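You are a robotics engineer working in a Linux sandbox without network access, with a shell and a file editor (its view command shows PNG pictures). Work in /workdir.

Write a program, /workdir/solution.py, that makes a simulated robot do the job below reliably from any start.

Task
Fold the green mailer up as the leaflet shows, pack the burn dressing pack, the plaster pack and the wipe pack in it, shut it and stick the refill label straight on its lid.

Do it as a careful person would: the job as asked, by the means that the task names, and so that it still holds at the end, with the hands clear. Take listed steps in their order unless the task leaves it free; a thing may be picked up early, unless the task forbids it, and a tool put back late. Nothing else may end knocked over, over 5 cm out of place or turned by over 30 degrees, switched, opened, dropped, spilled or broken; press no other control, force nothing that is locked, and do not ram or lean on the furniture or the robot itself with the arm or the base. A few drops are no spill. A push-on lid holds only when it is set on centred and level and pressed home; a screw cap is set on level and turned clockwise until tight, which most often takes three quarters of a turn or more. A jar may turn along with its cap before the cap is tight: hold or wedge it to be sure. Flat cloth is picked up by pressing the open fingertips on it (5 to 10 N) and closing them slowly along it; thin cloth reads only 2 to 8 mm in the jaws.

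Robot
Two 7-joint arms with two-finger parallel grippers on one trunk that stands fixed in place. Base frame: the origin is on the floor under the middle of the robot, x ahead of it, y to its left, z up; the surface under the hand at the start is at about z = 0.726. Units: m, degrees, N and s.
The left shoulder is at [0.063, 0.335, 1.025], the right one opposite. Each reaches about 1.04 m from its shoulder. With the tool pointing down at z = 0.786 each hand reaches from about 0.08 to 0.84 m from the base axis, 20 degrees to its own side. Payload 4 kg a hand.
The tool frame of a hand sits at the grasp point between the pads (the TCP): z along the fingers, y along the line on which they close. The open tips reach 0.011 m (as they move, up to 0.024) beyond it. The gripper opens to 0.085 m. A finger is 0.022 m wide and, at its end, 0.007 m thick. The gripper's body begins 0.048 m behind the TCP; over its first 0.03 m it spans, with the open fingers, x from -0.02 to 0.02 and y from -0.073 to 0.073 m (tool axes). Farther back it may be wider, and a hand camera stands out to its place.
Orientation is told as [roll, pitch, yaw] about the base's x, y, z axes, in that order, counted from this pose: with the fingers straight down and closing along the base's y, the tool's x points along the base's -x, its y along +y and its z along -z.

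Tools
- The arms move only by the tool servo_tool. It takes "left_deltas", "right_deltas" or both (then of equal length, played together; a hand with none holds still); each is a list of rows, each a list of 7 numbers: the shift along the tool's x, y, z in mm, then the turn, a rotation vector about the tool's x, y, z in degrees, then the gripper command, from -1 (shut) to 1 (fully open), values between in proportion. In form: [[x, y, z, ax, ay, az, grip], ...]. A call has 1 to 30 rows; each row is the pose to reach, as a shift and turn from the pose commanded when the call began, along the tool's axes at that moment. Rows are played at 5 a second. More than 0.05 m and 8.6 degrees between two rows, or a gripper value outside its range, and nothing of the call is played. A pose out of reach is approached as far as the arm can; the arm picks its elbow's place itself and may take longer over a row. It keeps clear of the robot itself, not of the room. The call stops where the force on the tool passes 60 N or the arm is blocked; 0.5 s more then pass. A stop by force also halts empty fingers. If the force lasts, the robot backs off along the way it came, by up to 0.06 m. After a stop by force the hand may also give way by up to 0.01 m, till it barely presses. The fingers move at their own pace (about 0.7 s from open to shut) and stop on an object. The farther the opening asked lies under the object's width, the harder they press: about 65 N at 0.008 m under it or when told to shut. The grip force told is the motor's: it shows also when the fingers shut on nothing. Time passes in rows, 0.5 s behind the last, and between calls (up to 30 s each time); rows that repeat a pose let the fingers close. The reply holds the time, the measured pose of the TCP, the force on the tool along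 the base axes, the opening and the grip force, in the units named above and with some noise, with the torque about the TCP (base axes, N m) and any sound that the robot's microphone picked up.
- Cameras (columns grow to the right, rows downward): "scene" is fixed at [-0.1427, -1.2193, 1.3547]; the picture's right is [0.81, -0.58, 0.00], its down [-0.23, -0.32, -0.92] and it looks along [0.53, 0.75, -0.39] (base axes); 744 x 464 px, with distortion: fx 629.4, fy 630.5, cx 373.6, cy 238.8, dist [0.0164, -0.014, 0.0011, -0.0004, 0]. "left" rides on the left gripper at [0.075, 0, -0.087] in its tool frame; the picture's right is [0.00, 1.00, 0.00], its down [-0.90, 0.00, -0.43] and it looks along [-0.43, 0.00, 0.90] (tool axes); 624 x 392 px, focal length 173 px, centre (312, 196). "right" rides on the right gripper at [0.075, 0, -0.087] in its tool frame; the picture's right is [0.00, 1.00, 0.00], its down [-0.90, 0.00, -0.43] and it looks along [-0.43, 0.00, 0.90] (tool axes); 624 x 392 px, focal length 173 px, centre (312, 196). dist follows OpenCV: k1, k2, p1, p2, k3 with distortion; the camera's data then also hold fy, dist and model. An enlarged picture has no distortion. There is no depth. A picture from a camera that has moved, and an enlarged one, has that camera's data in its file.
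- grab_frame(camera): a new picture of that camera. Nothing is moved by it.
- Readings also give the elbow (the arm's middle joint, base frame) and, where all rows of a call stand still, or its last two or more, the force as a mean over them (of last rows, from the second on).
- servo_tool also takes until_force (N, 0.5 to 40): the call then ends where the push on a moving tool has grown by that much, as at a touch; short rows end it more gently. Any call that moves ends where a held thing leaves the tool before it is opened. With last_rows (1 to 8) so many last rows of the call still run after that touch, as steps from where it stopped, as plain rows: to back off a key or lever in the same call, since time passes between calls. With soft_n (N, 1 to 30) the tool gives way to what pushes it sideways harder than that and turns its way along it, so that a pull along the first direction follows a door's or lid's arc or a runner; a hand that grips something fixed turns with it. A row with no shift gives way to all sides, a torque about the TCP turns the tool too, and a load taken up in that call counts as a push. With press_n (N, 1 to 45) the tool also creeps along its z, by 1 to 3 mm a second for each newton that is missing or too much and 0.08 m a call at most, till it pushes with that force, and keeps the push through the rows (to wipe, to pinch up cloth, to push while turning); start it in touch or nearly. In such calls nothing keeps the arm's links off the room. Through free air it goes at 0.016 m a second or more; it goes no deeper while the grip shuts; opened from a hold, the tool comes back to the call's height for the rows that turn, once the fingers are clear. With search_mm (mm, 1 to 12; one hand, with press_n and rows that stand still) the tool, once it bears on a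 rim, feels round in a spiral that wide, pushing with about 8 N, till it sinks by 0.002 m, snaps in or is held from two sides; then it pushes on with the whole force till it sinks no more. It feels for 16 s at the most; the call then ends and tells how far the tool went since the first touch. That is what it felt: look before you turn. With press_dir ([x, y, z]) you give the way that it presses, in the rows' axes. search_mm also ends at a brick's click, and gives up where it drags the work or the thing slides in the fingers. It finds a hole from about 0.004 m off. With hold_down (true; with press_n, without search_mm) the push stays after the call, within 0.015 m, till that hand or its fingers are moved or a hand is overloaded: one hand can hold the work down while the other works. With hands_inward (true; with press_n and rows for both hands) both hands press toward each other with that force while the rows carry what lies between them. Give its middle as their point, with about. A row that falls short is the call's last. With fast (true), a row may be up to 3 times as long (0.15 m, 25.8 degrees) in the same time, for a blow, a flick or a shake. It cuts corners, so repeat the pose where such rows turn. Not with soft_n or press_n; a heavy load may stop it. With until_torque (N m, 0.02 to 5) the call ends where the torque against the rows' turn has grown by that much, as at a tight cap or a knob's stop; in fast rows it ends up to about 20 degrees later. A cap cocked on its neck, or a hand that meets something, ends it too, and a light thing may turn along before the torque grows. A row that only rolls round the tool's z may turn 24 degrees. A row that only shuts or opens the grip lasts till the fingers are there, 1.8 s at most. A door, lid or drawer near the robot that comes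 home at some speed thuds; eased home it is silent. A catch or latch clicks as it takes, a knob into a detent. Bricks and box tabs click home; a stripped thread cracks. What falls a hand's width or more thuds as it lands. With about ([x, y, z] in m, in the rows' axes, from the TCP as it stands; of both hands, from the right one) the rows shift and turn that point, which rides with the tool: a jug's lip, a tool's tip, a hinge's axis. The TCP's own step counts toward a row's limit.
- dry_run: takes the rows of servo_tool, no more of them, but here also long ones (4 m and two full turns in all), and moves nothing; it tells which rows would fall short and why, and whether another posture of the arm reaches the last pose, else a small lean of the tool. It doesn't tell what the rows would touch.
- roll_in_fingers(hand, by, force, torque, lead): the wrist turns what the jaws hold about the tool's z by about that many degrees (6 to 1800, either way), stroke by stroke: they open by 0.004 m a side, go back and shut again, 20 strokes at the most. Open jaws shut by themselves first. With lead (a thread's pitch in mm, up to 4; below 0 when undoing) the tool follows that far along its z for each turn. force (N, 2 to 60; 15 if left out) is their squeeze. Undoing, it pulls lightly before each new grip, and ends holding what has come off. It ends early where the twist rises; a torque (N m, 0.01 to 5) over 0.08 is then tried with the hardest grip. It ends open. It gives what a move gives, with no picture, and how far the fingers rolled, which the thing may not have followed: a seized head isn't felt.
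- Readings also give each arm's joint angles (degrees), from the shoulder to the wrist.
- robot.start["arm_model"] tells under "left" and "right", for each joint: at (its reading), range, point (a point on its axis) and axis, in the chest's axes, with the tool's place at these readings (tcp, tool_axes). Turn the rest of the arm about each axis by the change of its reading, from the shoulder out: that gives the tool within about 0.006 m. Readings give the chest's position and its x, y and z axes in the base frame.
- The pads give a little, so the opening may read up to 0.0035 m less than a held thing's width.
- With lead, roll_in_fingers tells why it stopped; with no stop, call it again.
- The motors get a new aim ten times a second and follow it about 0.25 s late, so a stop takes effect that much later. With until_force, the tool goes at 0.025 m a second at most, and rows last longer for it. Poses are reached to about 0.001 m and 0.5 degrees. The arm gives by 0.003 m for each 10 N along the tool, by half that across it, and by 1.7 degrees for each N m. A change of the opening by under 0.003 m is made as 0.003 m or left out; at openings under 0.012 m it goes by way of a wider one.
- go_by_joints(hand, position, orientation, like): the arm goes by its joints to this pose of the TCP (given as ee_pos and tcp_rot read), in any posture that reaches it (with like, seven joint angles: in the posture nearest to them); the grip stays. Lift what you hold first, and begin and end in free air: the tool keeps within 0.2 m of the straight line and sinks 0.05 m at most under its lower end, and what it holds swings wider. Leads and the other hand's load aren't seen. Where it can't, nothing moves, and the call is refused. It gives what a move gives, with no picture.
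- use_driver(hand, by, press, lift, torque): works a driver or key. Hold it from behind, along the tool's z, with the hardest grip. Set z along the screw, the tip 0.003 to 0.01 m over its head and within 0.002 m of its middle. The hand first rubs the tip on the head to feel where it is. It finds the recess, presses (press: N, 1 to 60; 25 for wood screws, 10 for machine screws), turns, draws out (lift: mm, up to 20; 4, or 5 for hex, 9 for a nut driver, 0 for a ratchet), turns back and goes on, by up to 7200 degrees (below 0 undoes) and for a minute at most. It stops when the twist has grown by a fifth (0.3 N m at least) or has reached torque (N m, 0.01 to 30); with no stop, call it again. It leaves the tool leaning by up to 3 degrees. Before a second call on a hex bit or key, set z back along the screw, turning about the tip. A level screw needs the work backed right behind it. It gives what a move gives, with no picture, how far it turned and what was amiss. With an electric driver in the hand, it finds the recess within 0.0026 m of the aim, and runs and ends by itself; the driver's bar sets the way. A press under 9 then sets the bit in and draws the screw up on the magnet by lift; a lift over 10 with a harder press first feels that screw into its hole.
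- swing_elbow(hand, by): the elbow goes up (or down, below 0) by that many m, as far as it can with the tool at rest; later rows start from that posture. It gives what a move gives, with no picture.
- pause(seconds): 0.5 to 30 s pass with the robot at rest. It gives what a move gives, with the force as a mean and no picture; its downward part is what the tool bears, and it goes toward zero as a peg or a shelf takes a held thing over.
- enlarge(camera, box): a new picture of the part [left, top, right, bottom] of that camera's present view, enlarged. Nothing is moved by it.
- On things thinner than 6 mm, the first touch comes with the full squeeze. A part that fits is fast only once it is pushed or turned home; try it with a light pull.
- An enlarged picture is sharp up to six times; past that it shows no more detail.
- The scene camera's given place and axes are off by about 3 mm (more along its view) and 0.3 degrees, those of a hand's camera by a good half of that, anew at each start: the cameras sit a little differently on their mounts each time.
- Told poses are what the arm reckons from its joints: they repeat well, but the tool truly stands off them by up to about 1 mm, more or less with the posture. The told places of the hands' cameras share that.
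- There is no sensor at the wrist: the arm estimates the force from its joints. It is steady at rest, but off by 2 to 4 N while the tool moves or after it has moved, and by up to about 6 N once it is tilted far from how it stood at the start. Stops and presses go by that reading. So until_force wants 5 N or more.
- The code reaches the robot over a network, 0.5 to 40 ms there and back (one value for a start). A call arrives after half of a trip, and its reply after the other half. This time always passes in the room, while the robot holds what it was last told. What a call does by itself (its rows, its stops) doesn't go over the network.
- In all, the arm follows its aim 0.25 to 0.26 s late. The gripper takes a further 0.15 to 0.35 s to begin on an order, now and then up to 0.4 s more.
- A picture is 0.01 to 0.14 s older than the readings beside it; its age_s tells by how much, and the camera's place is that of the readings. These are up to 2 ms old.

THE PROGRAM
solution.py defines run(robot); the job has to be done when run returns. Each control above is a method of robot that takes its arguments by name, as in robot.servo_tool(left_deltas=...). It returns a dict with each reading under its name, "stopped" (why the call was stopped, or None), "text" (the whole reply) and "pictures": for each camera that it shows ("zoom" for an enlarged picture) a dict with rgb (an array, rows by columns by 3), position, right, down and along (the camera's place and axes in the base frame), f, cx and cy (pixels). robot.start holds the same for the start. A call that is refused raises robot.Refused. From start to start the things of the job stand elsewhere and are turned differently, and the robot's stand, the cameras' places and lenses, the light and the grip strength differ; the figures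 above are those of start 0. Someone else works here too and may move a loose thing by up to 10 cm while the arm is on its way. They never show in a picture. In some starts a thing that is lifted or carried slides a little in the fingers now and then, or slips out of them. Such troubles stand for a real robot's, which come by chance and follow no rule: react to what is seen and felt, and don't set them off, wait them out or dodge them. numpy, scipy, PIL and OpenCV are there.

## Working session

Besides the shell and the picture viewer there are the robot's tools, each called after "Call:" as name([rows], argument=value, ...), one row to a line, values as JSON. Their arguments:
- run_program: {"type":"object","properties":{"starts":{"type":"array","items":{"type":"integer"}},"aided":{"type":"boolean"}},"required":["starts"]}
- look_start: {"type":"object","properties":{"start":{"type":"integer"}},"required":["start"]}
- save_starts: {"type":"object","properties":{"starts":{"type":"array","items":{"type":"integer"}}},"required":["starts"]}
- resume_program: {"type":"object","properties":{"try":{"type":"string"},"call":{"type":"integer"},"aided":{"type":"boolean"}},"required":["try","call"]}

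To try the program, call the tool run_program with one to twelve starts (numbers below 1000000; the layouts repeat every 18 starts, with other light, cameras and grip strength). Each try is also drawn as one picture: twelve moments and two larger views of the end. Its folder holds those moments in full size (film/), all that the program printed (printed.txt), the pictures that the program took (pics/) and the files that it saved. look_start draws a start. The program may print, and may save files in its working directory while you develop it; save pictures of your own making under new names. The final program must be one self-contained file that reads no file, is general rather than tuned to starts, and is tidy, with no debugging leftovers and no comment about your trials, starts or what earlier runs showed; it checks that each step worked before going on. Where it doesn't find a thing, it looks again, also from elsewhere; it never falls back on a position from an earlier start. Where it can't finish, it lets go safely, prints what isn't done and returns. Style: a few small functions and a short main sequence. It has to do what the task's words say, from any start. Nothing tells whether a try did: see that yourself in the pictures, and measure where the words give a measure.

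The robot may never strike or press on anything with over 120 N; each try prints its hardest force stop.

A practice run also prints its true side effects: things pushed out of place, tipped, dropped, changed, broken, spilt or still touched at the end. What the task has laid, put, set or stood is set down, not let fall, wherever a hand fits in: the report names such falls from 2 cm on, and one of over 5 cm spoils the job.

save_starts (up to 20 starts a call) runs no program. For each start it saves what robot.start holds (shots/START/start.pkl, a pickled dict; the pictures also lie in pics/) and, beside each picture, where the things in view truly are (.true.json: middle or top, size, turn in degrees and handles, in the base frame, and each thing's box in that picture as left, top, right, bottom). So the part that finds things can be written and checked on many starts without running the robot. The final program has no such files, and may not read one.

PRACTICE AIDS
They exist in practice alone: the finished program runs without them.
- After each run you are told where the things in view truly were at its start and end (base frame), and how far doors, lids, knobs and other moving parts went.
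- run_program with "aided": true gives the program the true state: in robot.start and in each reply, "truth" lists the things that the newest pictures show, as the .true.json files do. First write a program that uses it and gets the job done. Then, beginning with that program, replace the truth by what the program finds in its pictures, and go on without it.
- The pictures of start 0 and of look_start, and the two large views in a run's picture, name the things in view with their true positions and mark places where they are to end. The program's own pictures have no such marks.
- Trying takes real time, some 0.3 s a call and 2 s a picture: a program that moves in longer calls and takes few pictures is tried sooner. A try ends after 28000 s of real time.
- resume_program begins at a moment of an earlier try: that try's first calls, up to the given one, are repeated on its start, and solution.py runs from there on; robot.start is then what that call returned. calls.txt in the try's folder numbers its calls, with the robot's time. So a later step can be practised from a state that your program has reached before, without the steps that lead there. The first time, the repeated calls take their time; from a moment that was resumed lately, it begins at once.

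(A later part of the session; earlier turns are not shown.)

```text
truly, parts that move: green mailer left inner wall turns from 90 (shut) to 0 (open) degrees: -0 at the start, -0.2 to 108.2 on the way, 89.8 at the end; green mailer left wall top turns from 90 (shut) to 0 (open) degrees: -0 at the start, -0 to 94.3 on the way, 89.6 at the end; green mailer left outer wall turns from 90 (shut) to 0 (open) degrees: -0 at the start, -0 to 90.4 on the way, 89.6 at the end; green mailer left back ear turns from 90 (shut) to 0 (open) degrees: 0 at the start, -13.1 to 118.2 on the way, 89.6 at the end; green mailer left front ear turns from 90 (shut) to 0 (open) degrees: -0 at the start, -10.3 to 172 on the way, 89.8 at the end; green mailer left lid wing turns from 90 (shut) to 0 (open) degrees: 0 at the start, -0.4 to 90.3 on the way, 89.1 at the end; green mailer right front ear turns from 90 (shut) to 0 (open) degrees: -0 at the start, -10.3 to 171.5 on the way, 89.6 at the end; green mailer back wall turns from 90 (shut) to 0 (open) degrees: -0 at the start, -1.7 to 148.2 on the way, 90.7 at the end
Trying to fold the back wall: the hold slipped.

start 132: the program ran to its end; ended at 982 s after 442 calls; force stops 0; side effects: none; picture: runs/092_start132/film.png
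truly, at the start (base frame, m): green mailer middle [0.567, 0.004, 0.727], turned -95.0 degrees; burn dressing pack middle [0.612, -0.397, 0.738], turned -113.0 degrees; green mailer inside top [0.571, 0.003, 0.729], turned -95.0 degrees; plaster pack middle [0.536, -0.365, 0.738], turned -115.0 degrees; wipe pack middle [0.691, -0.429, 0.738], turned -111.0 degrees; refill label middle [0.54, 0.365, 0.801], turned -94.0 degrees; refill tray middle [0.612, -0.397, 0.733], turned -113.0 degrees; green mailer left front ear middle [0.483, 0.134, 0.727], turned to -0.0 degrees (shut 90.0, open 0.0); green mailer front wall middle [0.471, 0.012, 0.727], turned to 0.0 degrees (shut 90.0, open 0.0); green mailer right inner wall middle [0.548, -0.204, 0.727], turned to 0.0 degrees (shut 90.0, open 0.0); green mailer left outer wall middle [0.578, 0.136, 0.727], turned to 0.0 degrees (shut 90.0, open 0.0); green mailer left wall top middle [0.582, 0.174, 0.727], turned to 0.0 degrees (shut 90.0, open 0.0); green mailer right wall top middle [0.551, -0.167, 0.727], turned to 0.0 degrees (shut 90.0, open 0.0); green mailer left inner wall middle [0.585, 0.211, 0.727], turned to 0.0 degrees (shut 90.0, open 0.0); green mailer right outer wall middle [0.555, -0.129, 0.727], turned to 0.0 degrees (shut 90.0, open 0.0); green mailer right front ear middle [0.461, -0.11, 0.727], turned to -0.0 degrees (shut 90.0, open 0.0)
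truly, at the end (base frame, m): refill label middle [0.635, -0.062, 0.796], turned -89.0 degrees; green mailer lid middle [0.634, -0.042, 0.794], turned to 91.5 degrees (shut 90.0, open 0.0); green mailer right wall top middle [0.634, -0.138, 0.796], turned to 90.5 degrees (shut 90.0, open 0.0); green mailer left wall top middle [0.633, 0.053, 0.796], turned to 90.3 degrees (shut 90.0, open 0.0); green mailer front wall middle [0.571, -0.043, 0.762], turned to 89.4 degrees (shut 90.0, open 0.0); green mailer tuck flap middle [0.575, -0.043, 0.761], turned to 88.1 degrees (shut 90.0, open 0.0); green mailer right lid wing middle [0.635, -0.13, 0.768], turned to 89.1 degrees (shut 90.0, open 0.0); green mailer back wall middle [0.694, -0.042, 0.762], turned to 90.7 degrees (shut 90.0, open 0.0); green mailer left lid wing middle [0.634, 0.045, 0.768], turned to 89.1 degrees (shut 90.0, open 0.0); green mailer right inner wall middle [0.634, -0.134, 0.762], turned to 89.0 degrees (shut 90.0, open 0.0); green mailer right outer wall middle [0.634, -0.141, 0.762], turned to 89.6 degrees (shut 90.0, open 0.0); green mailer left inner wall middle [0.633, 0.049, 0.762], turned to 89.1 degrees (shut 90.0, open 0.0); green mailer left outer wall middle [0.633, 0.056, 0.762], turned to 89.6 degrees (shut 90.0, open 0.0); label feeder middle [0.577, 0.362, 0.763], turned -94.0 degrees; refill tray middle [0.613, -0.397, 0.733], turned -113.0 degrees; mailer leaflet middle [1.018, -0.042, 0.859], turned -91.0 degrees
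truly, parts that move: green mailer left front ear turns from 90 (shut) to 0 (open) degrees: -0 at the start, -8.4 to 172 on the way, 89.8 at the end; green mailer front wall turns from 90 (shut) to 0 (open) degrees: 0 at the start, 0 to 139 on the way, 89.4 at the end; green mailer right inner wall turns from 90 (shut) to 0 (open) degrees: 0 at the start, -0.5 to 103.9 on the way, 89 at the end; green mailer left outer wall turns from 90 (shut) to 0 (open) degrees: 0 at the start, -0.1 to 90.4 on the way, 89.6 at the end; green mailer left wall top turns from 90 (shut) to 0 (open) degrees: 0 at the start, -0.1 to 90.5 on the way, 90.3 at the end; green mailer right wall top turns from 90 (shut) to 0 (open) degrees: 0 at the start, -0.1 to 91.1 on the way, 90.5 at the end; green mailer left inner wall turns from 90 (shut) to 0 (open) degrees: 0 at the start, -0.6 to 99.2 on the way, 89.1 at the end; green mailer right outer wall turns from 90 (shut) to 0 (open) degrees: 0 at the start, 0 to 90.5 on the way, 89.6 at the end

start 133: the program ran to its end; ended at 945 s after 431 calls; force stops 0; side effects: none; picture: runs/092_start133/film.png
truly, at the start (base frame, m): green mailer middle [0.558, 0.082, 0.723], turned -71.0 degrees; burn dressing pack middle [0.772, -0.388, 0.734], turned 172.0 degrees; green mailer inside top [0.562, 0.083, 0.725], turned -71.0 degrees; plaster pack middle [0.783, -0.306, 0.734], turned 170.0 degrees; wipe pack middle [0.761, -0.473, 0.734], turned 174.0 degrees; refill label middle [0.602, 0.397, 0.797], turned -109.0 degrees; green mailer left outer wall middle [0.516, 0.208, 0.723], turned to 0.0 degrees (shut 90.0, open 0.0); green mailer left wall top middle [0.504, 0.244, 0.723], turned to 0.0 degrees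 (shut 90.0, open 0.0); green mailer left front ear middle [0.429, 0.168, 0.723], turned to -0.0 degrees (shut 90.0, open 0.0); green mailer left back ear middle [0.609, 0.228, 0.723], turned to 0.0 degrees (shut 90.0, open 0.0); green mailer left inner wall middle [0.492, 0.279, 0.723], turned to 0.0 degrees (shut 90.0, open 0.0); green mailer front wall middle [0.468, 0.051, 0.723], turned to 0.0 degrees (shut 90.0, open 0.0); green mailer back wall middle [0.649, 0.113, 0.723], turned to -0.0 degrees (shut 90.0, open 0.0); green mailer left lid wing middle [0.703, 0.25, 0.723], turned to 0.0 degrees (shut 90.0, open 0.0); label feeder middle [0.637, 0.384, 0.759], turned -109.0 degrees; green mailer lid middle [0.739, 0.143, 0.723], turned to -0.0 degrees (shut 90.0, open 0.0)
truly, at the end (base frame, m): refill label middle [0.632, -0.065, 0.792], turned -90.0 degrees; green mailer lid middle [0.631, -0.044, 0.79], turned to 91.5 degrees (shut 90.0, open 0.0); green mailer right wall top middle [0.63, -0.139, 0.792], turned to 89.0 degrees (shut 90.0, open 0.0); green mailer left wall top middle [0.631, 0.051, 0.792], turned to 91.3 degrees (shut 90.0, open 0.0); green mailer front wall middle [0.568, -0.044, 0.757], turned to 89.4 degrees (shut 90.0, open 0.0); green mailer tuck flap middle [0.572, -0.044, 0.756], turned to 88.1 degrees (shut 90.0, open 0.0); green mailer right lid wing middle [0.631, -0.131, 0.764], turned to 89.1 degrees (shut 90.0, open 0.0); green mailer back wall middle [0.691, -0.044, 0.758], turned to 90.7 degrees (shut 90.0, open 0.0); green mailer left lid wing middle [0.632, 0.043, 0.764], turned to 89.1 degrees (shut 90.0, open 0.0); green mailer right inner wall middle [0.63, -0.135, 0.758], turned to 90.4 degrees (shut 90.0, open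 0.0); green mailer right outer wall middle [0.63, -0.143, 0.758], turned to 89.6 degrees (shut 90.0, open 0.0); green mailer left inner wall middle [0.631, 0.047, 0.758], turned to 88.1 degrees (shut 90.0, open 0.0); green mailer left outer wall middle [0.631, 0.054, 0.758], turned to 89.6 degrees (shut 90.0, open 0.0); label feeder middle [0.637, 0.384, 0.759], turned -109.0 degrees; green lead middle [0.806, 0.041, 1.414]; refill tray middle [0.772, -0.389, 0.729], turned 172.0 degrees
truly, parts that move: green mailer left outer wall turns from 90 (shut) to 0 (open) degrees: 0 at the start, 0 to 90.4 on the way, 89.6 at the end; green mailer left wall top turns from 90 (shut) to 0 (open) degrees: 0 at the start, 0 to 99.2 on the way, 91.3 at the end; green mailer left front ear turns from 90 (shut) to 0 (open) degrees: -0 at the start, -12.1 to 172 on the way, 89.8 at the end; green mailer left back ear turns from 90 (shut) to 0 (open) degrees: 0 at the start, -15.9 to 119.2 on the way, 89.6 at the end; green mailer left inner wall turns from 90 (shut) to 0 (open) degrees: 0 at the start, -0.3 to 99.8 on the way, 88.1 at the end; green mailer front wall turns from 90 (shut) to 0 (open) degrees: 0 at the start, 0 to 140.8 on the way, 89.4 at the end; green mailer back wall turns from 90 (shut) to 0 (open) degrees: -0 at the start, -0.8 to 149 on the way, 90.7 at the end; green mailer left lid wing turns from 90 (shut) to 0 (open) degrees: 0 at the start, 0 to 89.7 on the way, 89.1 at the end

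start 134: the program ran to its end; ended at 984 s after 439 calls; force stops 0; side effects: none; picture: runs/092_start134/film.png
truly, at the start (base frame, m): green mailer middle [0.581, 0.034, 0.737], turned -69.0 degrees; burn dressing pack middle [0.607, -0.409, 0.747], turned -14.0 degrees; green mailer inside top [0.585, 0.035, 0.738], turned -69.0 degrees; plaster pack middle [0.587, -0.489, 0.747], turned -16.0 degrees; wipe pack middle [0.627, -0.326, 0.747], turned -12.0 degrees; refill label middle [0.615, 0.386, 0.81], turned -83.0 degrees; refill tray middle [0.607, -0.409, 0.742], turned -14.0 degrees; green mailer right inner wall middle [0.654, -0.161, 0.737], turned to 0.0 degrees (shut 90.0, open 0.0); green mailer right front ear middle [0.536, -0.114, 0.737], turned to -0.0 degrees (shut 90.0, open 0.0); green mailer right wall top middle [0.641, -0.126, 0.737], turned to 0.0 degrees (shut 90.0, open 0.0); green mailer left front ear middle [0.449, 0.115, 0.737], turned to -0.0 degrees (shut 90.0, open 0.0); green mailer right outer wall middle [0.628, -0.091, 0.737], turned to 0.0 degrees (shut 90.0, open 0.0); green mailer front wall middle [0.491, 0.0, 0.737], turned to 0.0 degrees (shut 90.0, open 0.0); green mailer left outer wall middle [0.534, 0.158, 0.737], turned to 0.0 degrees (shut 90.0, open 0.0); green mailer left wall top middle [0.521, 0.194, 0.737], turned to 0.0 degrees (shut 90.0, open 0.0); green mailer left inner wall middle [0.508, 0.229, 0.737], turned to 0.0 degrees (shut 90.0, open 0.0)
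truly, at the end (base frame, m): refill label middle [0.63, -0.063, 0.805], turned -90.0 degrees; green mailer lid middle [0.629, -0.045, 0.803], turned to 91.5 degrees (shut 90.0, open 0.0); green mailer right wall top middle [0.629, -0.14, 0.806], turned to 90.0 degrees (shut 90.0, open 0.0); green mailer left wall top middle [0.628, 0.05, 0.806], turned to 90.5 degrees (shut 90.0, open 0.0); green mailer front wall middle [0.567, -0.045, 0.771], turned to 89.4 degrees (shut 90.0, open 0.0); green mailer tuck flap middle [0.57, -0.045, 0.77], turned to 88.1 degrees (shut 90.0, open 0.0); green mailer right lid wing middle [0.63, -0.132, 0.778], turned to 89.1 degrees (shut 90.0, open 0.0); green mailer back wall middle [0.69, -0.045, 0.771], turned to 90.7 degrees (shut 90.0, open 0.0); green mailer left lid wing middle [0.63, 0.042, 0.778], turned to 89.1 degrees (shut 90.0, open 0.0); green mailer right inner wall middle [0.629, -0.136, 0.772], turned to 89.4 degrees (shut 90.0, open 0.0); green mailer right outer wall middle [0.629, -0.144, 0.772], turned to 89.6 degrees (shut 90.0, open 0.0); green mailer left inner wall middle [0.628, 0.046, 0.772], turned to 88.9 degrees (shut 90.0, open 0.0); green mailer left outer wall middle [0.628, 0.053, 0.772], turned to 89.6 degrees (shut 90.0, open 0.0); label feeder middle [0.652, 0.391, 0.773], turned -83.0 degrees; refill tray middle [0.597, -0.407, 0.742], turned -17.0 degrees
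truly, parts that move: green mailer right inner wall turns from 90 (shut) to 0 (open) degrees: 0 at the start, 0 to 100 on the way, 89.4 at the end; green mailer right front ear turns from 90 (shut) to 0 (open) degrees: -0 at the start, -11.8 to 172 on the way, 89.7 at the end; green mailer right wall top turns from 90 (shut) to 0 (open) degrees: 0 at the start, 0 to 94.9 on the way, 90 at the end; green mailer left front ear turns from 90 (shut) to 0 (open) degrees: -0 at the start, -11.8 to 172 on the way, 89.9 at the end; green mailer right outer wall turns from 90 (shut) to 0 (open) degrees: 0 at the start, -0.3 to 90.6 on the way, 89.6 at the end; green mailer front wall turns from 90 (shut) to 0 (open) degrees: 0 at the start, 0 to 140.6 on the way, 89.4 at the end; green mailer left outer wall turns from 90 (shut) to 0 (open) degrees: 0 at the start, -0.7 to 90.4 on the way, 89.6 at the end; green mailer left wall top turns from 90 (shut) to 0 (open) degrees: 0 at the start, 0 to 95.5 on the way, 90.5 at the end

start 135: the program ran to its end; ended at 1000 s after 443 calls; force stops 0; side effects: none; picture: runs/092_start135/film.png
truly, at the start (base frame, m): green mailer middle [0.557, -0.024, 0.738], turned -107.0 degrees; burn dressing pack middle [0.566, -0.413, 0.749], turned -85.0 degrees; green mailer inside top [0.561, -0.025, 0.74], turned -107.0 degrees; plaster pack middle [0.483, -0.42, 0.749], turned -87.0 degrees; wipe pack middle [0.65, -0.406, 0.749], turned -83.0 degrees; refill label middle [0.522, 0.288, 0.812], turned -80.0 degrees; refill tray middle [0.566, -0.413, 0.744], turned -85.0 degrees; green mailer left front ear middle [0.502, 0.12, 0.738], turned to -0.0 degrees (shut 90.0, open 0.0); green mailer front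 wall middle [0.466, 0.003, 0.738], turned to 0.0 degrees (shut 90.0, open 0.0); green mailer right inner wall middle [0.498, -0.224, 0.738], turned to 0.0 degrees (shut 90.0, open 0.0); green mailer left outer wall middle [0.596, 0.103, 0.738], turned to 0.0 degrees (shut 90.0, open 0.0); green mailer right wall top middle [0.509, -0.188, 0.738], turned to 0.0 degrees (shut 90.0, open 0.0); green mailer left wall top middle [0.606, 0.14, 0.738], turned to 0.0 degrees (shut 90.0, open 0.0); green mailer left inner wall middle [0.617, 0.175, 0.738], turned to 0.0 degrees (shut 90.0, open 0.0); label feeder middle [0.558, 0.294, 0.774], turned -80.0 degrees; green mailer right front ear middle [0.432, -0.115, 0.738], turned to -0.0 degrees (shut 90.0, open 0.0)
truly, at the end (base frame, m): green mailer middle [0.635, -0.042, 0.738], turned -90.0 degrees; refill label middle [0.634, -0.062, 0.807], turned -90.0 degrees; green mailer lid middle [0.635, -0.042, 0.805], turned to 91.5 degrees (shut 90.0, open 0.0); green mailer right wall top middle [0.635, -0.137, 0.808], turned to 89.1 degrees (shut 90.0, open 0.0); green mailer left wall top middle [0.635, 0.053, 0.808], turned to 90.1 degrees (shut 90.0, open 0.0); green mailer front wall middle [0.573, -0.042, 0.773], turned to 89.4 degrees (shut 90.0, open 0.0); green mailer tuck flap middle [0.576, -0.042, 0.772], turned to 88.1 degrees (shut 90.0, open 0.0); green mailer right lid wing middle [0.636, -0.129, 0.779], turned to 89.1 degrees (shut 90.0, open 0.0); green mailer right inner wall middle [0.635, -0.133, 0.774], turned to 90.3 degrees (shut 90.0, open 0.0); green mailer back wall middle [0.696, -0.042, 0.773], turned to 90.7 degrees (shut 90.0, open 0.0); green mailer left lid wing middle [0.636, 0.046,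 0.779], turned to 89.1 degrees (shut 90.0, open 0.0); green mailer right outer wall middle [0.635, -0.14, 0.773], turned to 89.6 degrees (shut 90.0, open 0.0); green mailer left inner wall middle [0.635, 0.05, 0.774], turned to 89.3 degrees (shut 90.0, open 0.0); green mailer left outer wall middle [0.635, 0.057, 0.773], turned to 89.6 degrees (shut 90.0, open 0.0); label feeder middle [0.558, 0.294, 0.774], turned -80.0 degrees; mailer leaflet middle [1.016, -0.035, 0.87], turned -89.0 degrees
truly, parts that move: green mailer left front ear turns from 90 (shut) to 0 (open) degrees: -0 at the start, -5.8 to 172 on the way, 89.9 at the end; green mailer front wall turns from 90 (shut) to 0 (open) degrees: 0 at the start, 0 to 137.7 on the way, 89.4 at the end; green mailer right inner wall turns from 90 (shut) to 0 (open) degrees: 0 at the start, 0 to 110.4 on the way, 90.3 at the end; green mailer left outer wall turns from 90 (shut) to 0 (open) degrees: 0 at the start, -1 to 90.4 on the way, 89.6 at the end; green mailer right wall top turns from 90 (shut) to 0 (open) degrees: 0 at the start, 0 to 91.6 on the way, 89.1 at the end; green mailer left wall top turns from 90 (shut) to 0 (open) degrees: 0 at the start, 0 to 93.8 on the way, 90.1 at the end; green mailer left inner wall turns from 90 (shut) to 0 (open) degrees: 0 at the start, 0 to 109 on the way, 89.3 at the end; green mailer right front ear turns from 90 (shut) to 0 (open) degrees: -0 at the start, -5.8 to 172 on the way, 89.8 at the end

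start 140: the program ran to its end; ended at 1071 s after 472 calls; force stops 0; side effects: none; picture: runs/092_start140/film.png
truly, at the start (base frame, m): green mailer middle [0.652, 0.229, 0.726], turned 149.0 degrees; burn dressing pack middle [0.695, -0.226, 0.737], turned -80.0 degrees; green mailer inside top [0.65, 0.226, 0.728], turned 149.0 degrees; plaster pack middle [0.613, -0.241, 0.737], turned -82.0 degrees; wipe pack middle [0.779, -0.211, 0.737], turned -78.0 degrees; refill label middle [0.598, 0.521, 0.8], turned -70.0 degrees; green mailer right back ear middle [0.498, 0.211, 0.726], turned to 0.0 degrees (shut 90.0, open 0.0); green mailer right outer wall middle [0.538, 0.298, 0.726], turned to 0.0 degrees (shut 90.0, open 0.0); green mailer right wall top middle [0.506, 0.317, 0.726], turned to 0.0 degrees (shut 90.0, open 0.0); green mailer right inner wall middle [0.474, 0.337, 0.726], turned to 0.0 degrees (shut 90.0, open 0.0); green mailer right lid wing middle [0.457, 0.124, 0.726], turned to 0.0 degrees (shut 90.0, open 0.0); green mailer back wall middle [0.602, 0.147, 0.726], turned to -0.0 degrees (shut 90.0, open 0.0); green mailer right front ear middle [0.596, 0.374, 0.726], turned to -0.0 degrees (shut 90.0, open 0.0); green mailer lid middle [0.554, 0.066, 0.726], turned to 0.0 degrees (shut 90.0, open 0.0); green mailer tuck flap middle [0.507, -0.012, 0.726], turned to -0.0 degrees (shut 90.0, open 0.0); green mailer front wall middle [0.702, 0.311, 0.726], turned to 0.0 degrees (shut 90.0, open 0.0)
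truly, at the end (base frame, m): refill label middle [0.632, 0.013, 0.795], turned -91.0 degrees; green mailer lid middle [0.632, 0.032, 0.793], turned to 91.5 degrees (shut 90.0, open 0.0); green mailer right wall top middle [0.631, -0.063, 0.795], turned to 90.1 degrees (shut 90.0, open 0.0); green mailer left wall top middle [0.631, 0.128, 0.795], turned to 90.6 degrees (shut 90.0, open 0.0); green mailer front wall middle [0.569, 0.032, 0.761], turned to 89.4 degrees (shut 90.0, open 0.0); green mailer tuck flap middle [0.572, 0.032, 0.76], turned to 88.1 degrees (shut 90.0, open 0.0); green mailer right lid wing middle [0.632, -0.055, 0.767], turned to 89.1 degrees (shut 90.0, open 0.0); green mailer back wall middle [0.692, 0.032, 0.761], turned to 90.7 degrees (shut 90.0, open 0.0); green mailer left lid wing middle [0.632, 0.12, 0.767], turned to 89.1 degrees (shut 90.0, open 0.0); green mailer right inner wall middle [0.631, -0.059, 0.761], turned to 89.3 degrees (shut 90.0, open 0.0); green mailer right outer wall middle [0.631, -0.066, 0.761], turned to 89.6 degrees (shut 90.0, open 0.0); green mailer left inner wall middle [0.631, 0.124, 0.761], turned to 88.8 degrees (shut 90.0, open 0.0); green mailer left outer wall middle [0.631, 0.131, 0.761], turned to 89.6 degrees (shut 90.0, open 0.0); refill tray middle [0.695, -0.224, 0.732], turned -79.0 degrees; label feeder middle [0.632, 0.534, 0.762], turned -70.0 degrees; mailer leaflet middle [0.996, 0.185, 0.858], turned -83.0 degrees
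truly, parts that move: green mailer right back ear turns from 90 (shut) to 0 (open) degrees: 0 at the start, -34.9 to 119.7 on the way, 89.6 at the end; green mailer right outer wall turns from 90 (shut) to 0 (open) degrees: 0 at the start, 0 to 90.6 on the way, 89.6 at the end; green mailer right wall top turns from 90 (shut) to 0 (open) degrees: 0 at the start, -0.1 to 98.4 on the way, 90.1 at the end; green mailer right inner wall turns from 90 (shut) to 0 (open) degrees: 0 at the start, -0.2 to 111.4 on the way, 89.3 at the end; green mailer right lid wing turns from 90 (shut) to 0 (open) degrees: 0 at the start, 0 to 90.9 on the way, 89.1 at the end; green mailer back wall turns from 90 (shut) to 0 (open) degrees: -0 at the start, -0.2 to 148.9 on the way, 90.7 at the end; green mailer right front ear turns from 90 (shut) to 0 (open) degrees: -0 at the start, -13.2 to 171.3 on the way, 89.8 at the end; green mailer lid turns from 90 (shut) to 0 (open) degrees: 0 at the start, -1.3 to 91.5 on the way, 91.5 at the end

start 141: the program ran to its end; ended at 689 s after 339 calls; force stops 0; side effects: none; picture: runs/092_start141/film.png
truly, at the start (base frame, m): green mailer middle [0.586, 0.061, 0.736], turned -126.0 degrees; burn dressing pack middle [0.71, -0.402, 0.746], turned -177.0 degrees; green mailer inside top [0.589, 0.059, 0.737], turned -126.0 degrees; plaster pack middle [0.705, -0.319, 0.746], turned -179.0 degrees; wipe pack middle [0.715, -0.487, 0.746], turned -174.0 degrees; refill label middle [0.631, 0.395, 0.809], turned -122.0 degrees; green mailer front wall middle [0.508, 0.117, 0.736], turned to 0.0 degrees (shut 90.0, open 0.0); green mailer right front ear middle [0.438, 0.017, 0.736], turned to -0.0 degrees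 (shut 90.0, open 0.0); green mailer right inner wall middle [0.464, -0.107, 0.736], turned to 0.0 degrees (shut 90.0, open 0.0); green mailer right outer wall middle [0.508, -0.047, 0.736], turned to 0.0 degrees (shut 90.0, open 0.0); green mailer left front ear middle [0.581, 0.216, 0.736], turned to -0.0 degrees (shut 90.0, open 0.0); green mailer right wall top middle [0.486, -0.077, 0.736], turned to 0.0 degrees (shut 90.0, open 0.0); green mailer right back ear middle [0.591, -0.093, 0.736], turned to 0.0 degrees (shut 90.0, open 0.0); green mailer right lid wing middle [0.675, -0.142, 0.736], turned to 0.0 degrees (shut 90.0, open 0.0); green mailer left outer wall middle [0.664, 0.169, 0.736], turned to 0.0 degrees (shut 90.0, open 0.0); green mailer back wall middle [0.664, 0.005, 0.736], turned to -0.0 degrees (shut 90.0, open 0.0)
truly, at the end (base frame, m): green mailer middle [0.628, -0.044, 0.736], turned -90.0 degrees; burn dressing pack middle [0.692, -0.377, 0.746], turned -177.0 degrees; green mailer inside top [0.632, -0.044, 0.737], turned -90.0 degrees; plaster pack middle [0.71, -0.316, 0.746], turned -179.0 degrees; wipe pack middle [0.718, -0.484, 0.746], turned -175.0 degrees; refill label middle [0.631, 0.395, 0.809], turned -122.0 degrees; green mailer right lid wing middle [0.692, -0.157, 0.865], turned to 0.0 degrees (shut 90.0, open 0.0); green mailer left lid wing middle [0.692, 0.069, 0.865], turned to 1.2 degrees (shut 90.0, open 0.0); refill tray middle [0.714, -0.399, 0.741], turned -177.0 degrees; green mailer tuck flap middle [0.695, -0.044, 0.955], turned to -0.0 degrees (shut 90.0, open 0.0); green mailer left wall top middle [0.629, 0.051, 0.805], turned to 90.2 degrees (shut 90.0, open 0.0); green mailer right wall top middle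 [0.628, -0.139, 0.805], turned to 90.9 degrees (shut 90.0, open 0.0); green mailer right outer wall middle [0.628, -0.143, 0.77], turned to 89.6 degrees (shut 90.0, open 0.0); green mailer lid middle [0.692, -0.044, 0.865], turned to -1.1 degrees (shut 90.0, open 0.0); green mailer right inner wall middle [0.628, -0.135, 0.771], turned to 88.6 degrees (shut 90.0, open 0.0); green mailer left outer wall middle [0.629, 0.054, 0.77], turned to 89.6 degrees (shut 90.0, open 0.0)
truly, parts that move: green mailer front wall turns from 90 (shut) to 0 (open) degrees: 0 at the start, 0 to 139.9 on the way, 89.8 at the end; green mailer right front ear turns from 90 (shut) to 0 (open) degrees: -0 at the start, -10.2 to 171.9 on the way, 89.6 at the end; green mailer right inner wall turns from 90 (shut) to 0 (open) degrees: 0 at the start, 0 to 99.9 on the way, 88.6 at the end; green mailer right outer wall turns from 90 (shut) to 0 (open) degrees: 0 at the start, 0 to 90.5 on the way, 89.6 at the end; green mailer left front ear turns from 90 (shut) to 0 (open) degrees: -0 at the start, -10.2 to 171.5 on the way, 90 at the end; green mailer right wall top turns from 90 (shut) to 0 (open) degrees: 0 at the start, 0 to 92.5 on the way, 90.9 at the end; green mailer right back ear turns from 90 (shut) to 0 (open) degrees: 0 at the start, -34.8 to 118.5 on the way, 89.5 at the end; green mailer right lid wing turns from 90 (shut) to 0 (open) degrees: 0 at the start, 0 to 0 on the way, 0 at the end
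Trying to pack the burn dressing pack: a move stopped: stopped in row 1 (right hand): the force on the tool ch
Trying to pack the burn dressing pack: a move stopped: stopped in row 1 (right hand): the force on the tool ch
Trying to pack the burn dressing pack: a move stopped: stopped in row 1 (right hand): the force on the tool ch
Trying to pack the burn dressing pack: a move stopped: stopped in row 1 (right hand): the force on the tool ch
Trying to pack the burn dressing pack: a move stopped: stopped in row 1 (right hand): the force on the tool ch
Stopped, as a step keeps failing. Not done: pack the burn dressing pack, pack the plaster pack, pack the wipe pack, fold the lid's wings, fold the tuck fl

start 163: the program ran to its end; ended at 987 s after 445 calls; force stops 0; side effects: none; picture: runs/092_start163/film.png
truly, at the start (base frame, m): green mailer middle [0.69, -0.058, 0.73], turned 60.0 degrees; burn dressing pack middle [0.617, -0.412, 0.74], turned 53.0 degrees; green mailer inside top [0.687, -0.056, 0.731], turned 60.0 degrees; plaster pack middle [0.683, -0.462, 0.74], turned 51.0 degrees; wipe pack middle [0.549, -0.361, 0.74], turned 55.0 degrees; refill label middle [0.673, 0.366, 0.803], turned -69.0 degrees; green mailer tuck flap middle [0.447, 0.084, 0.73], turned to -0.0 degrees (shut 90.0, open 0.0); green mailer lid middle [0.526, 0.038, 0.73], turned to 0.0 degrees (shut 90.0, open 0.0); green mailer left lid wing middle [0.469, -0.059, 0.73], turned to 0.0 degrees (shut 90.0, open 0.0); green mailer right lid wing middle [0.582, 0.136, 0.73], turned to 0.0 degrees (shut 90.0, open 0.0); green mailer back wall middle [0.607, -0.01, 0.73], turned to -0.0 degrees (shut 90.0, open 0.0); green mailer left back ear middle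 [0.547, -0.116, 0.73], turned to 0.0 degrees (shut 90.0, open 0.0); green mailer right back ear middle [0.67, 0.095, 0.73], turned to 0.0 degrees (shut 90.0, open 0.0); refill tray middle [0.617, -0.412, 0.735], turned 53.0 degrees; green mailer left inner wall middle [0.585, -0.238, 0.73], turned to 0.0 degrees (shut 90.0, open 0.0); green mailer left outer wall middle [0.623, -0.173, 0.73], turned to 0.0 degrees (shut 90.0, open 0.0)
truly, at the end (base frame, m): refill label middle [0.631, -0.063, 0.798], turned -91.0 degrees; green mailer lid middle [0.632, -0.043, 0.797], turned to 91.5 degrees (shut 90.0, open 0.0); green mailer right wall top middle [0.631, -0.138, 0.799], turned to 91.3 degrees (shut 90.0, open 0.0); green mailer left wall top middle [0.632, 0.052, 0.799], turned to 90.0 degrees (shut 90.0, open 0.0); green mailer front wall middle [0.57, -0.043, 0.764], turned to 89.4 degrees (shut 90.0, open 0.0); green mailer tuck flap middle [0.573, -0.043, 0.763], turned to 88.1 degrees (shut 90.0, open 0.0); green mailer right lid wing middle [0.633, -0.13, 0.771], turned to 89.1 degrees (shut 90.0, open 0.0); green mailer right inner wall middle [0.631, -0.134, 0.765], turned to 88.1 degrees (shut 90.0, open 0.0); green mailer back wall middle [0.693, -0.043, 0.765], turned to 90.7 degrees (shut 90.0, open 0.0); green mailer left lid wing middle [0.633, 0.044, 0.771], turned to 89.1 degrees (shut 90.0, open 0.0); green mailer right outer wall middle [0.631, -0.142, 0.765], turned to 89.6 degrees (shut 90.0, open 0.0); green mailer left inner wall middle [0.632, 0.048, 0.765], turned to 89.4 degrees (shut 90.0, open 0.0); green mailer left outer wall middle [0.632, 0.055, 0.765], turned to 89.6 degrees (shut 90.0, open 0.0); label feeder middle [0.708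, 0.379, 0.766], turned -69.0 degrees; refill tray middle [0.616, -0.414, 0.735], turned 54.0 degrees; mailer leaflet middle [1.025, -0.04, 0.861], turned -95.0 degrees
truly, parts that move: green mailer tuck flap turns from 90 (shut) to 0 (open) degrees: -0 at the start, -0 to 117.9 on the way, 88.1 at the end; green mailer lid turns from 90 (shut) to 0 (open) degrees: 0 at the start, -1.4 to 91.5 on the way, 91.5 at the end; green mailer left lid wing turns from 90 (shut) to 0 (open) degrees: 0 at the start, -0.3 to 89.5 on the way, 89.1 at the end; green mailer right lid wing turns from 90 (shut) to 0 (open) degrees: 0 at the start, 0 to 90 on the way, 89.1 at the end; green mailer back wall turns from 90 (shut) to 0 (open) degrees: -0 at the start, -0.3 to 148.9 on the way, 90.7 at the end; green mailer left back ear turns from 90 (shut) to 0 (open) degrees: 0 at the start, -15.4 to 120.7 on the way, 89.6 at the end; green mailer right back ear turns from 90 (shut) to 0 (open) degrees: 0 at the start, -34.6 to 117.4 on the way, 89.6 at the end; green mailer left inner wall turns from 90 (shut) to 0 (open) degrees: 0 at the start, -0.1 to 107.8 on the way, 89.4 at the end
```

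```bash
cd /workdir; awk '/== pack the burn/,0' runs/092_start141/log.txt | grep -v "let_go\|overview\|LOOK" | head -32 | cut -c1-190; ls runs/092_start141/pics | grep zoom.png | tail -2
```

```text
== pack the burn dressing pack after call 207
208 approach/swing:380 t545 L[-18,232,310]F[0,0,1]g0.0/47 q[44,24,60,91,-49,70,-60] box[603,-44,1,0] 
209 approach/swing:380 t554 R[-19,-229,309]F[1,-2,0]g0.0/45 q[10,20,27,88,-38,68,-58] box[603,-44,1,0] 
210 put_in/centre_box:1040 t557 L[-6,131,35]F[0,0,2]g56.0/0 R[-6,-128,35]F[-1,-2,0]g56.4/0 box[603,-44,1,0] 
211 put_in/centre_box:1041 t559 L[-7,110,34]F[0,5,0]g56.0/1 R[-6,-110,35]F[0,-7,-1]g56.4/0 box[604,-42,1,0] 
212 put_in/centre_box:1043 t560 L[-7,110,34]F[-1,3,0]g56.0/1 R[-6,-110,35]F[-1,-7,0]g56.4/0 box[629,-44,0,0] 
213 put_in/centre_box:1044 t563 L[-18,230,309]F[0,-2,0]g0.0/46 R[-18,-229,310]F[-1,-2,-1]g0.0/47 box[628,-44,0,0] 
218 approach/swing:380 t569 R[-107,-356,350]F[1,0,-1]g0.0/47 q[7,9,21,88,-7,69,15] box[628,-44,0,0] 
226 approach/swing:380 t575 R[82,-357,145]F[0,0,1]g0.0/46 q[-32,47,-44,82,40,44,-17] box[628,-44,0,0] riw=89
227 put_in/stack:1103 t577 R[62,-358,95]F[0,-2,0]g74.4/0 box[628,-44,0,0] 
231 put_in/stack:1108 t578 R[84,-358,41]F[1,1,0]g74.4/0 box[628,-44,0,0]  dressing[688,-381,746,-176,0]
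232 put_in/stack:1109 t580 R[84,-358,24]F[0,-1,2]g74.4/1 box[628,-44,0,0]  dressing[689,-381,746,-176,0] >> stopped in row 1 (right hand): the force on the tool changed by as much as was ask
!! Trying to pack the burn dressing pack: a move stopped: stopped in row 1 (right hand): the force on the tool changed by as much as was asked; the commanded pose now lies on the row's line,
236 approach/swing:380 t589 L[-108,219,350]F[-1,0,1]g0.0/46 q[58,15,48,84,-8,71,-11] box[628,-44,0,0] 
238 approach/swing:380 t592 R[-109,-221,349]F[0,0,0]g85.2/0 q[-31,16,-54,88,19,69,-25] box[628,-44,0,0] 
== pack the burn dressing pack after call 243
244 approach/swing:380 t598 R[-28,-236,350]F[-3,0,0]g0.0/47 q[-23,26,-49,72,25,76,-23] box[628,-44,0,0] 
252 approach/swing:380 t603 R[62,-337,144]F[-2,1,2]g0.0/47 q[-32,44,-45,87,43,42,-22] box[628,-44,0,0] 
253 put_in/stack:1103 t604 R[30,-338,94]F[0,1,-1]g71.6/0 box[628,-44,0,0] 
257 put_in/stack:1108 t606 R[62,-337,41]F[-2,1,1]g74.0/0 box[628,-44,0,0] 
258 put_in/stack:1109 t608 R[62,-337,24]F[-2,1,3]g74.0/1 box[628,-44,0,0]  wipe[716,-486,746,-175,0] >> stopped in row 1 (right hand): the force on the tool changed by as much as was asked; 
!! Trying to pack the burn dressing pack: a move stopped: stopped in row 1 (right hand): the force on the tool changed by as much as was asked; the commanded pose now lies on the row's line,
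262 approach/swing:380 t615 L[-108,219,350]F[0,0,0]g0.0/45 q[58,15,48,84,-8,72,-11] box[628,-44,0,0] 
264 approach/swing:380 t617 R[-108,-221,350]F[-2,0,0]g84.8/0 q[-32,17,-56,88,20,69,-25] box[628,-44,0,0] 
== pack the burn dressing pack after call 269
270 approach/swing:380 t624 R[-148,-477,350]F[1,1,-1]g0.0/42 q[-70,16,-54,85,9,71,17] box[628,-44,0,0] 
278 approach/swing:380 t629 R[61,-335,144]F[0,0,1]g0.0/40 q[-32,44,-45,87,43,42,-23] box[628,-44,0,0] 
279 put_in/stack:1103 t630 R[18,-338,93]F[0,0,1]g68.8/0 box[628,-44,0,0] 
283 put_in/stack:1108 t632 R[63,-335,40]F[0,-1,1]g74.8/0 box[628,-44,0,0] 
284 put_in/stack:1109 t634 R[64,-335,24]F[1,1,4]g74.8/0 box[628,-44,0,0]  plaster[708,-318,746,-179,0] wipe[717,-485,746,-175,0] >> stopped in row 1 (right hand): the force on the tool chang
!! Trying to pack the burn dressing pack: a move stopped: stopped in row 1 (right hand): the force on the tool changed by as much as was asked; the commanded pose now lies on the row's line,
288 approach/swing:380 t640 L[-108,219,349]F[0,-1,0]g0.0/46 q[58,15,48,84,-8,71,-11] box[628,-44,0,0] 
372_zoom.png
377_zoom.png
```

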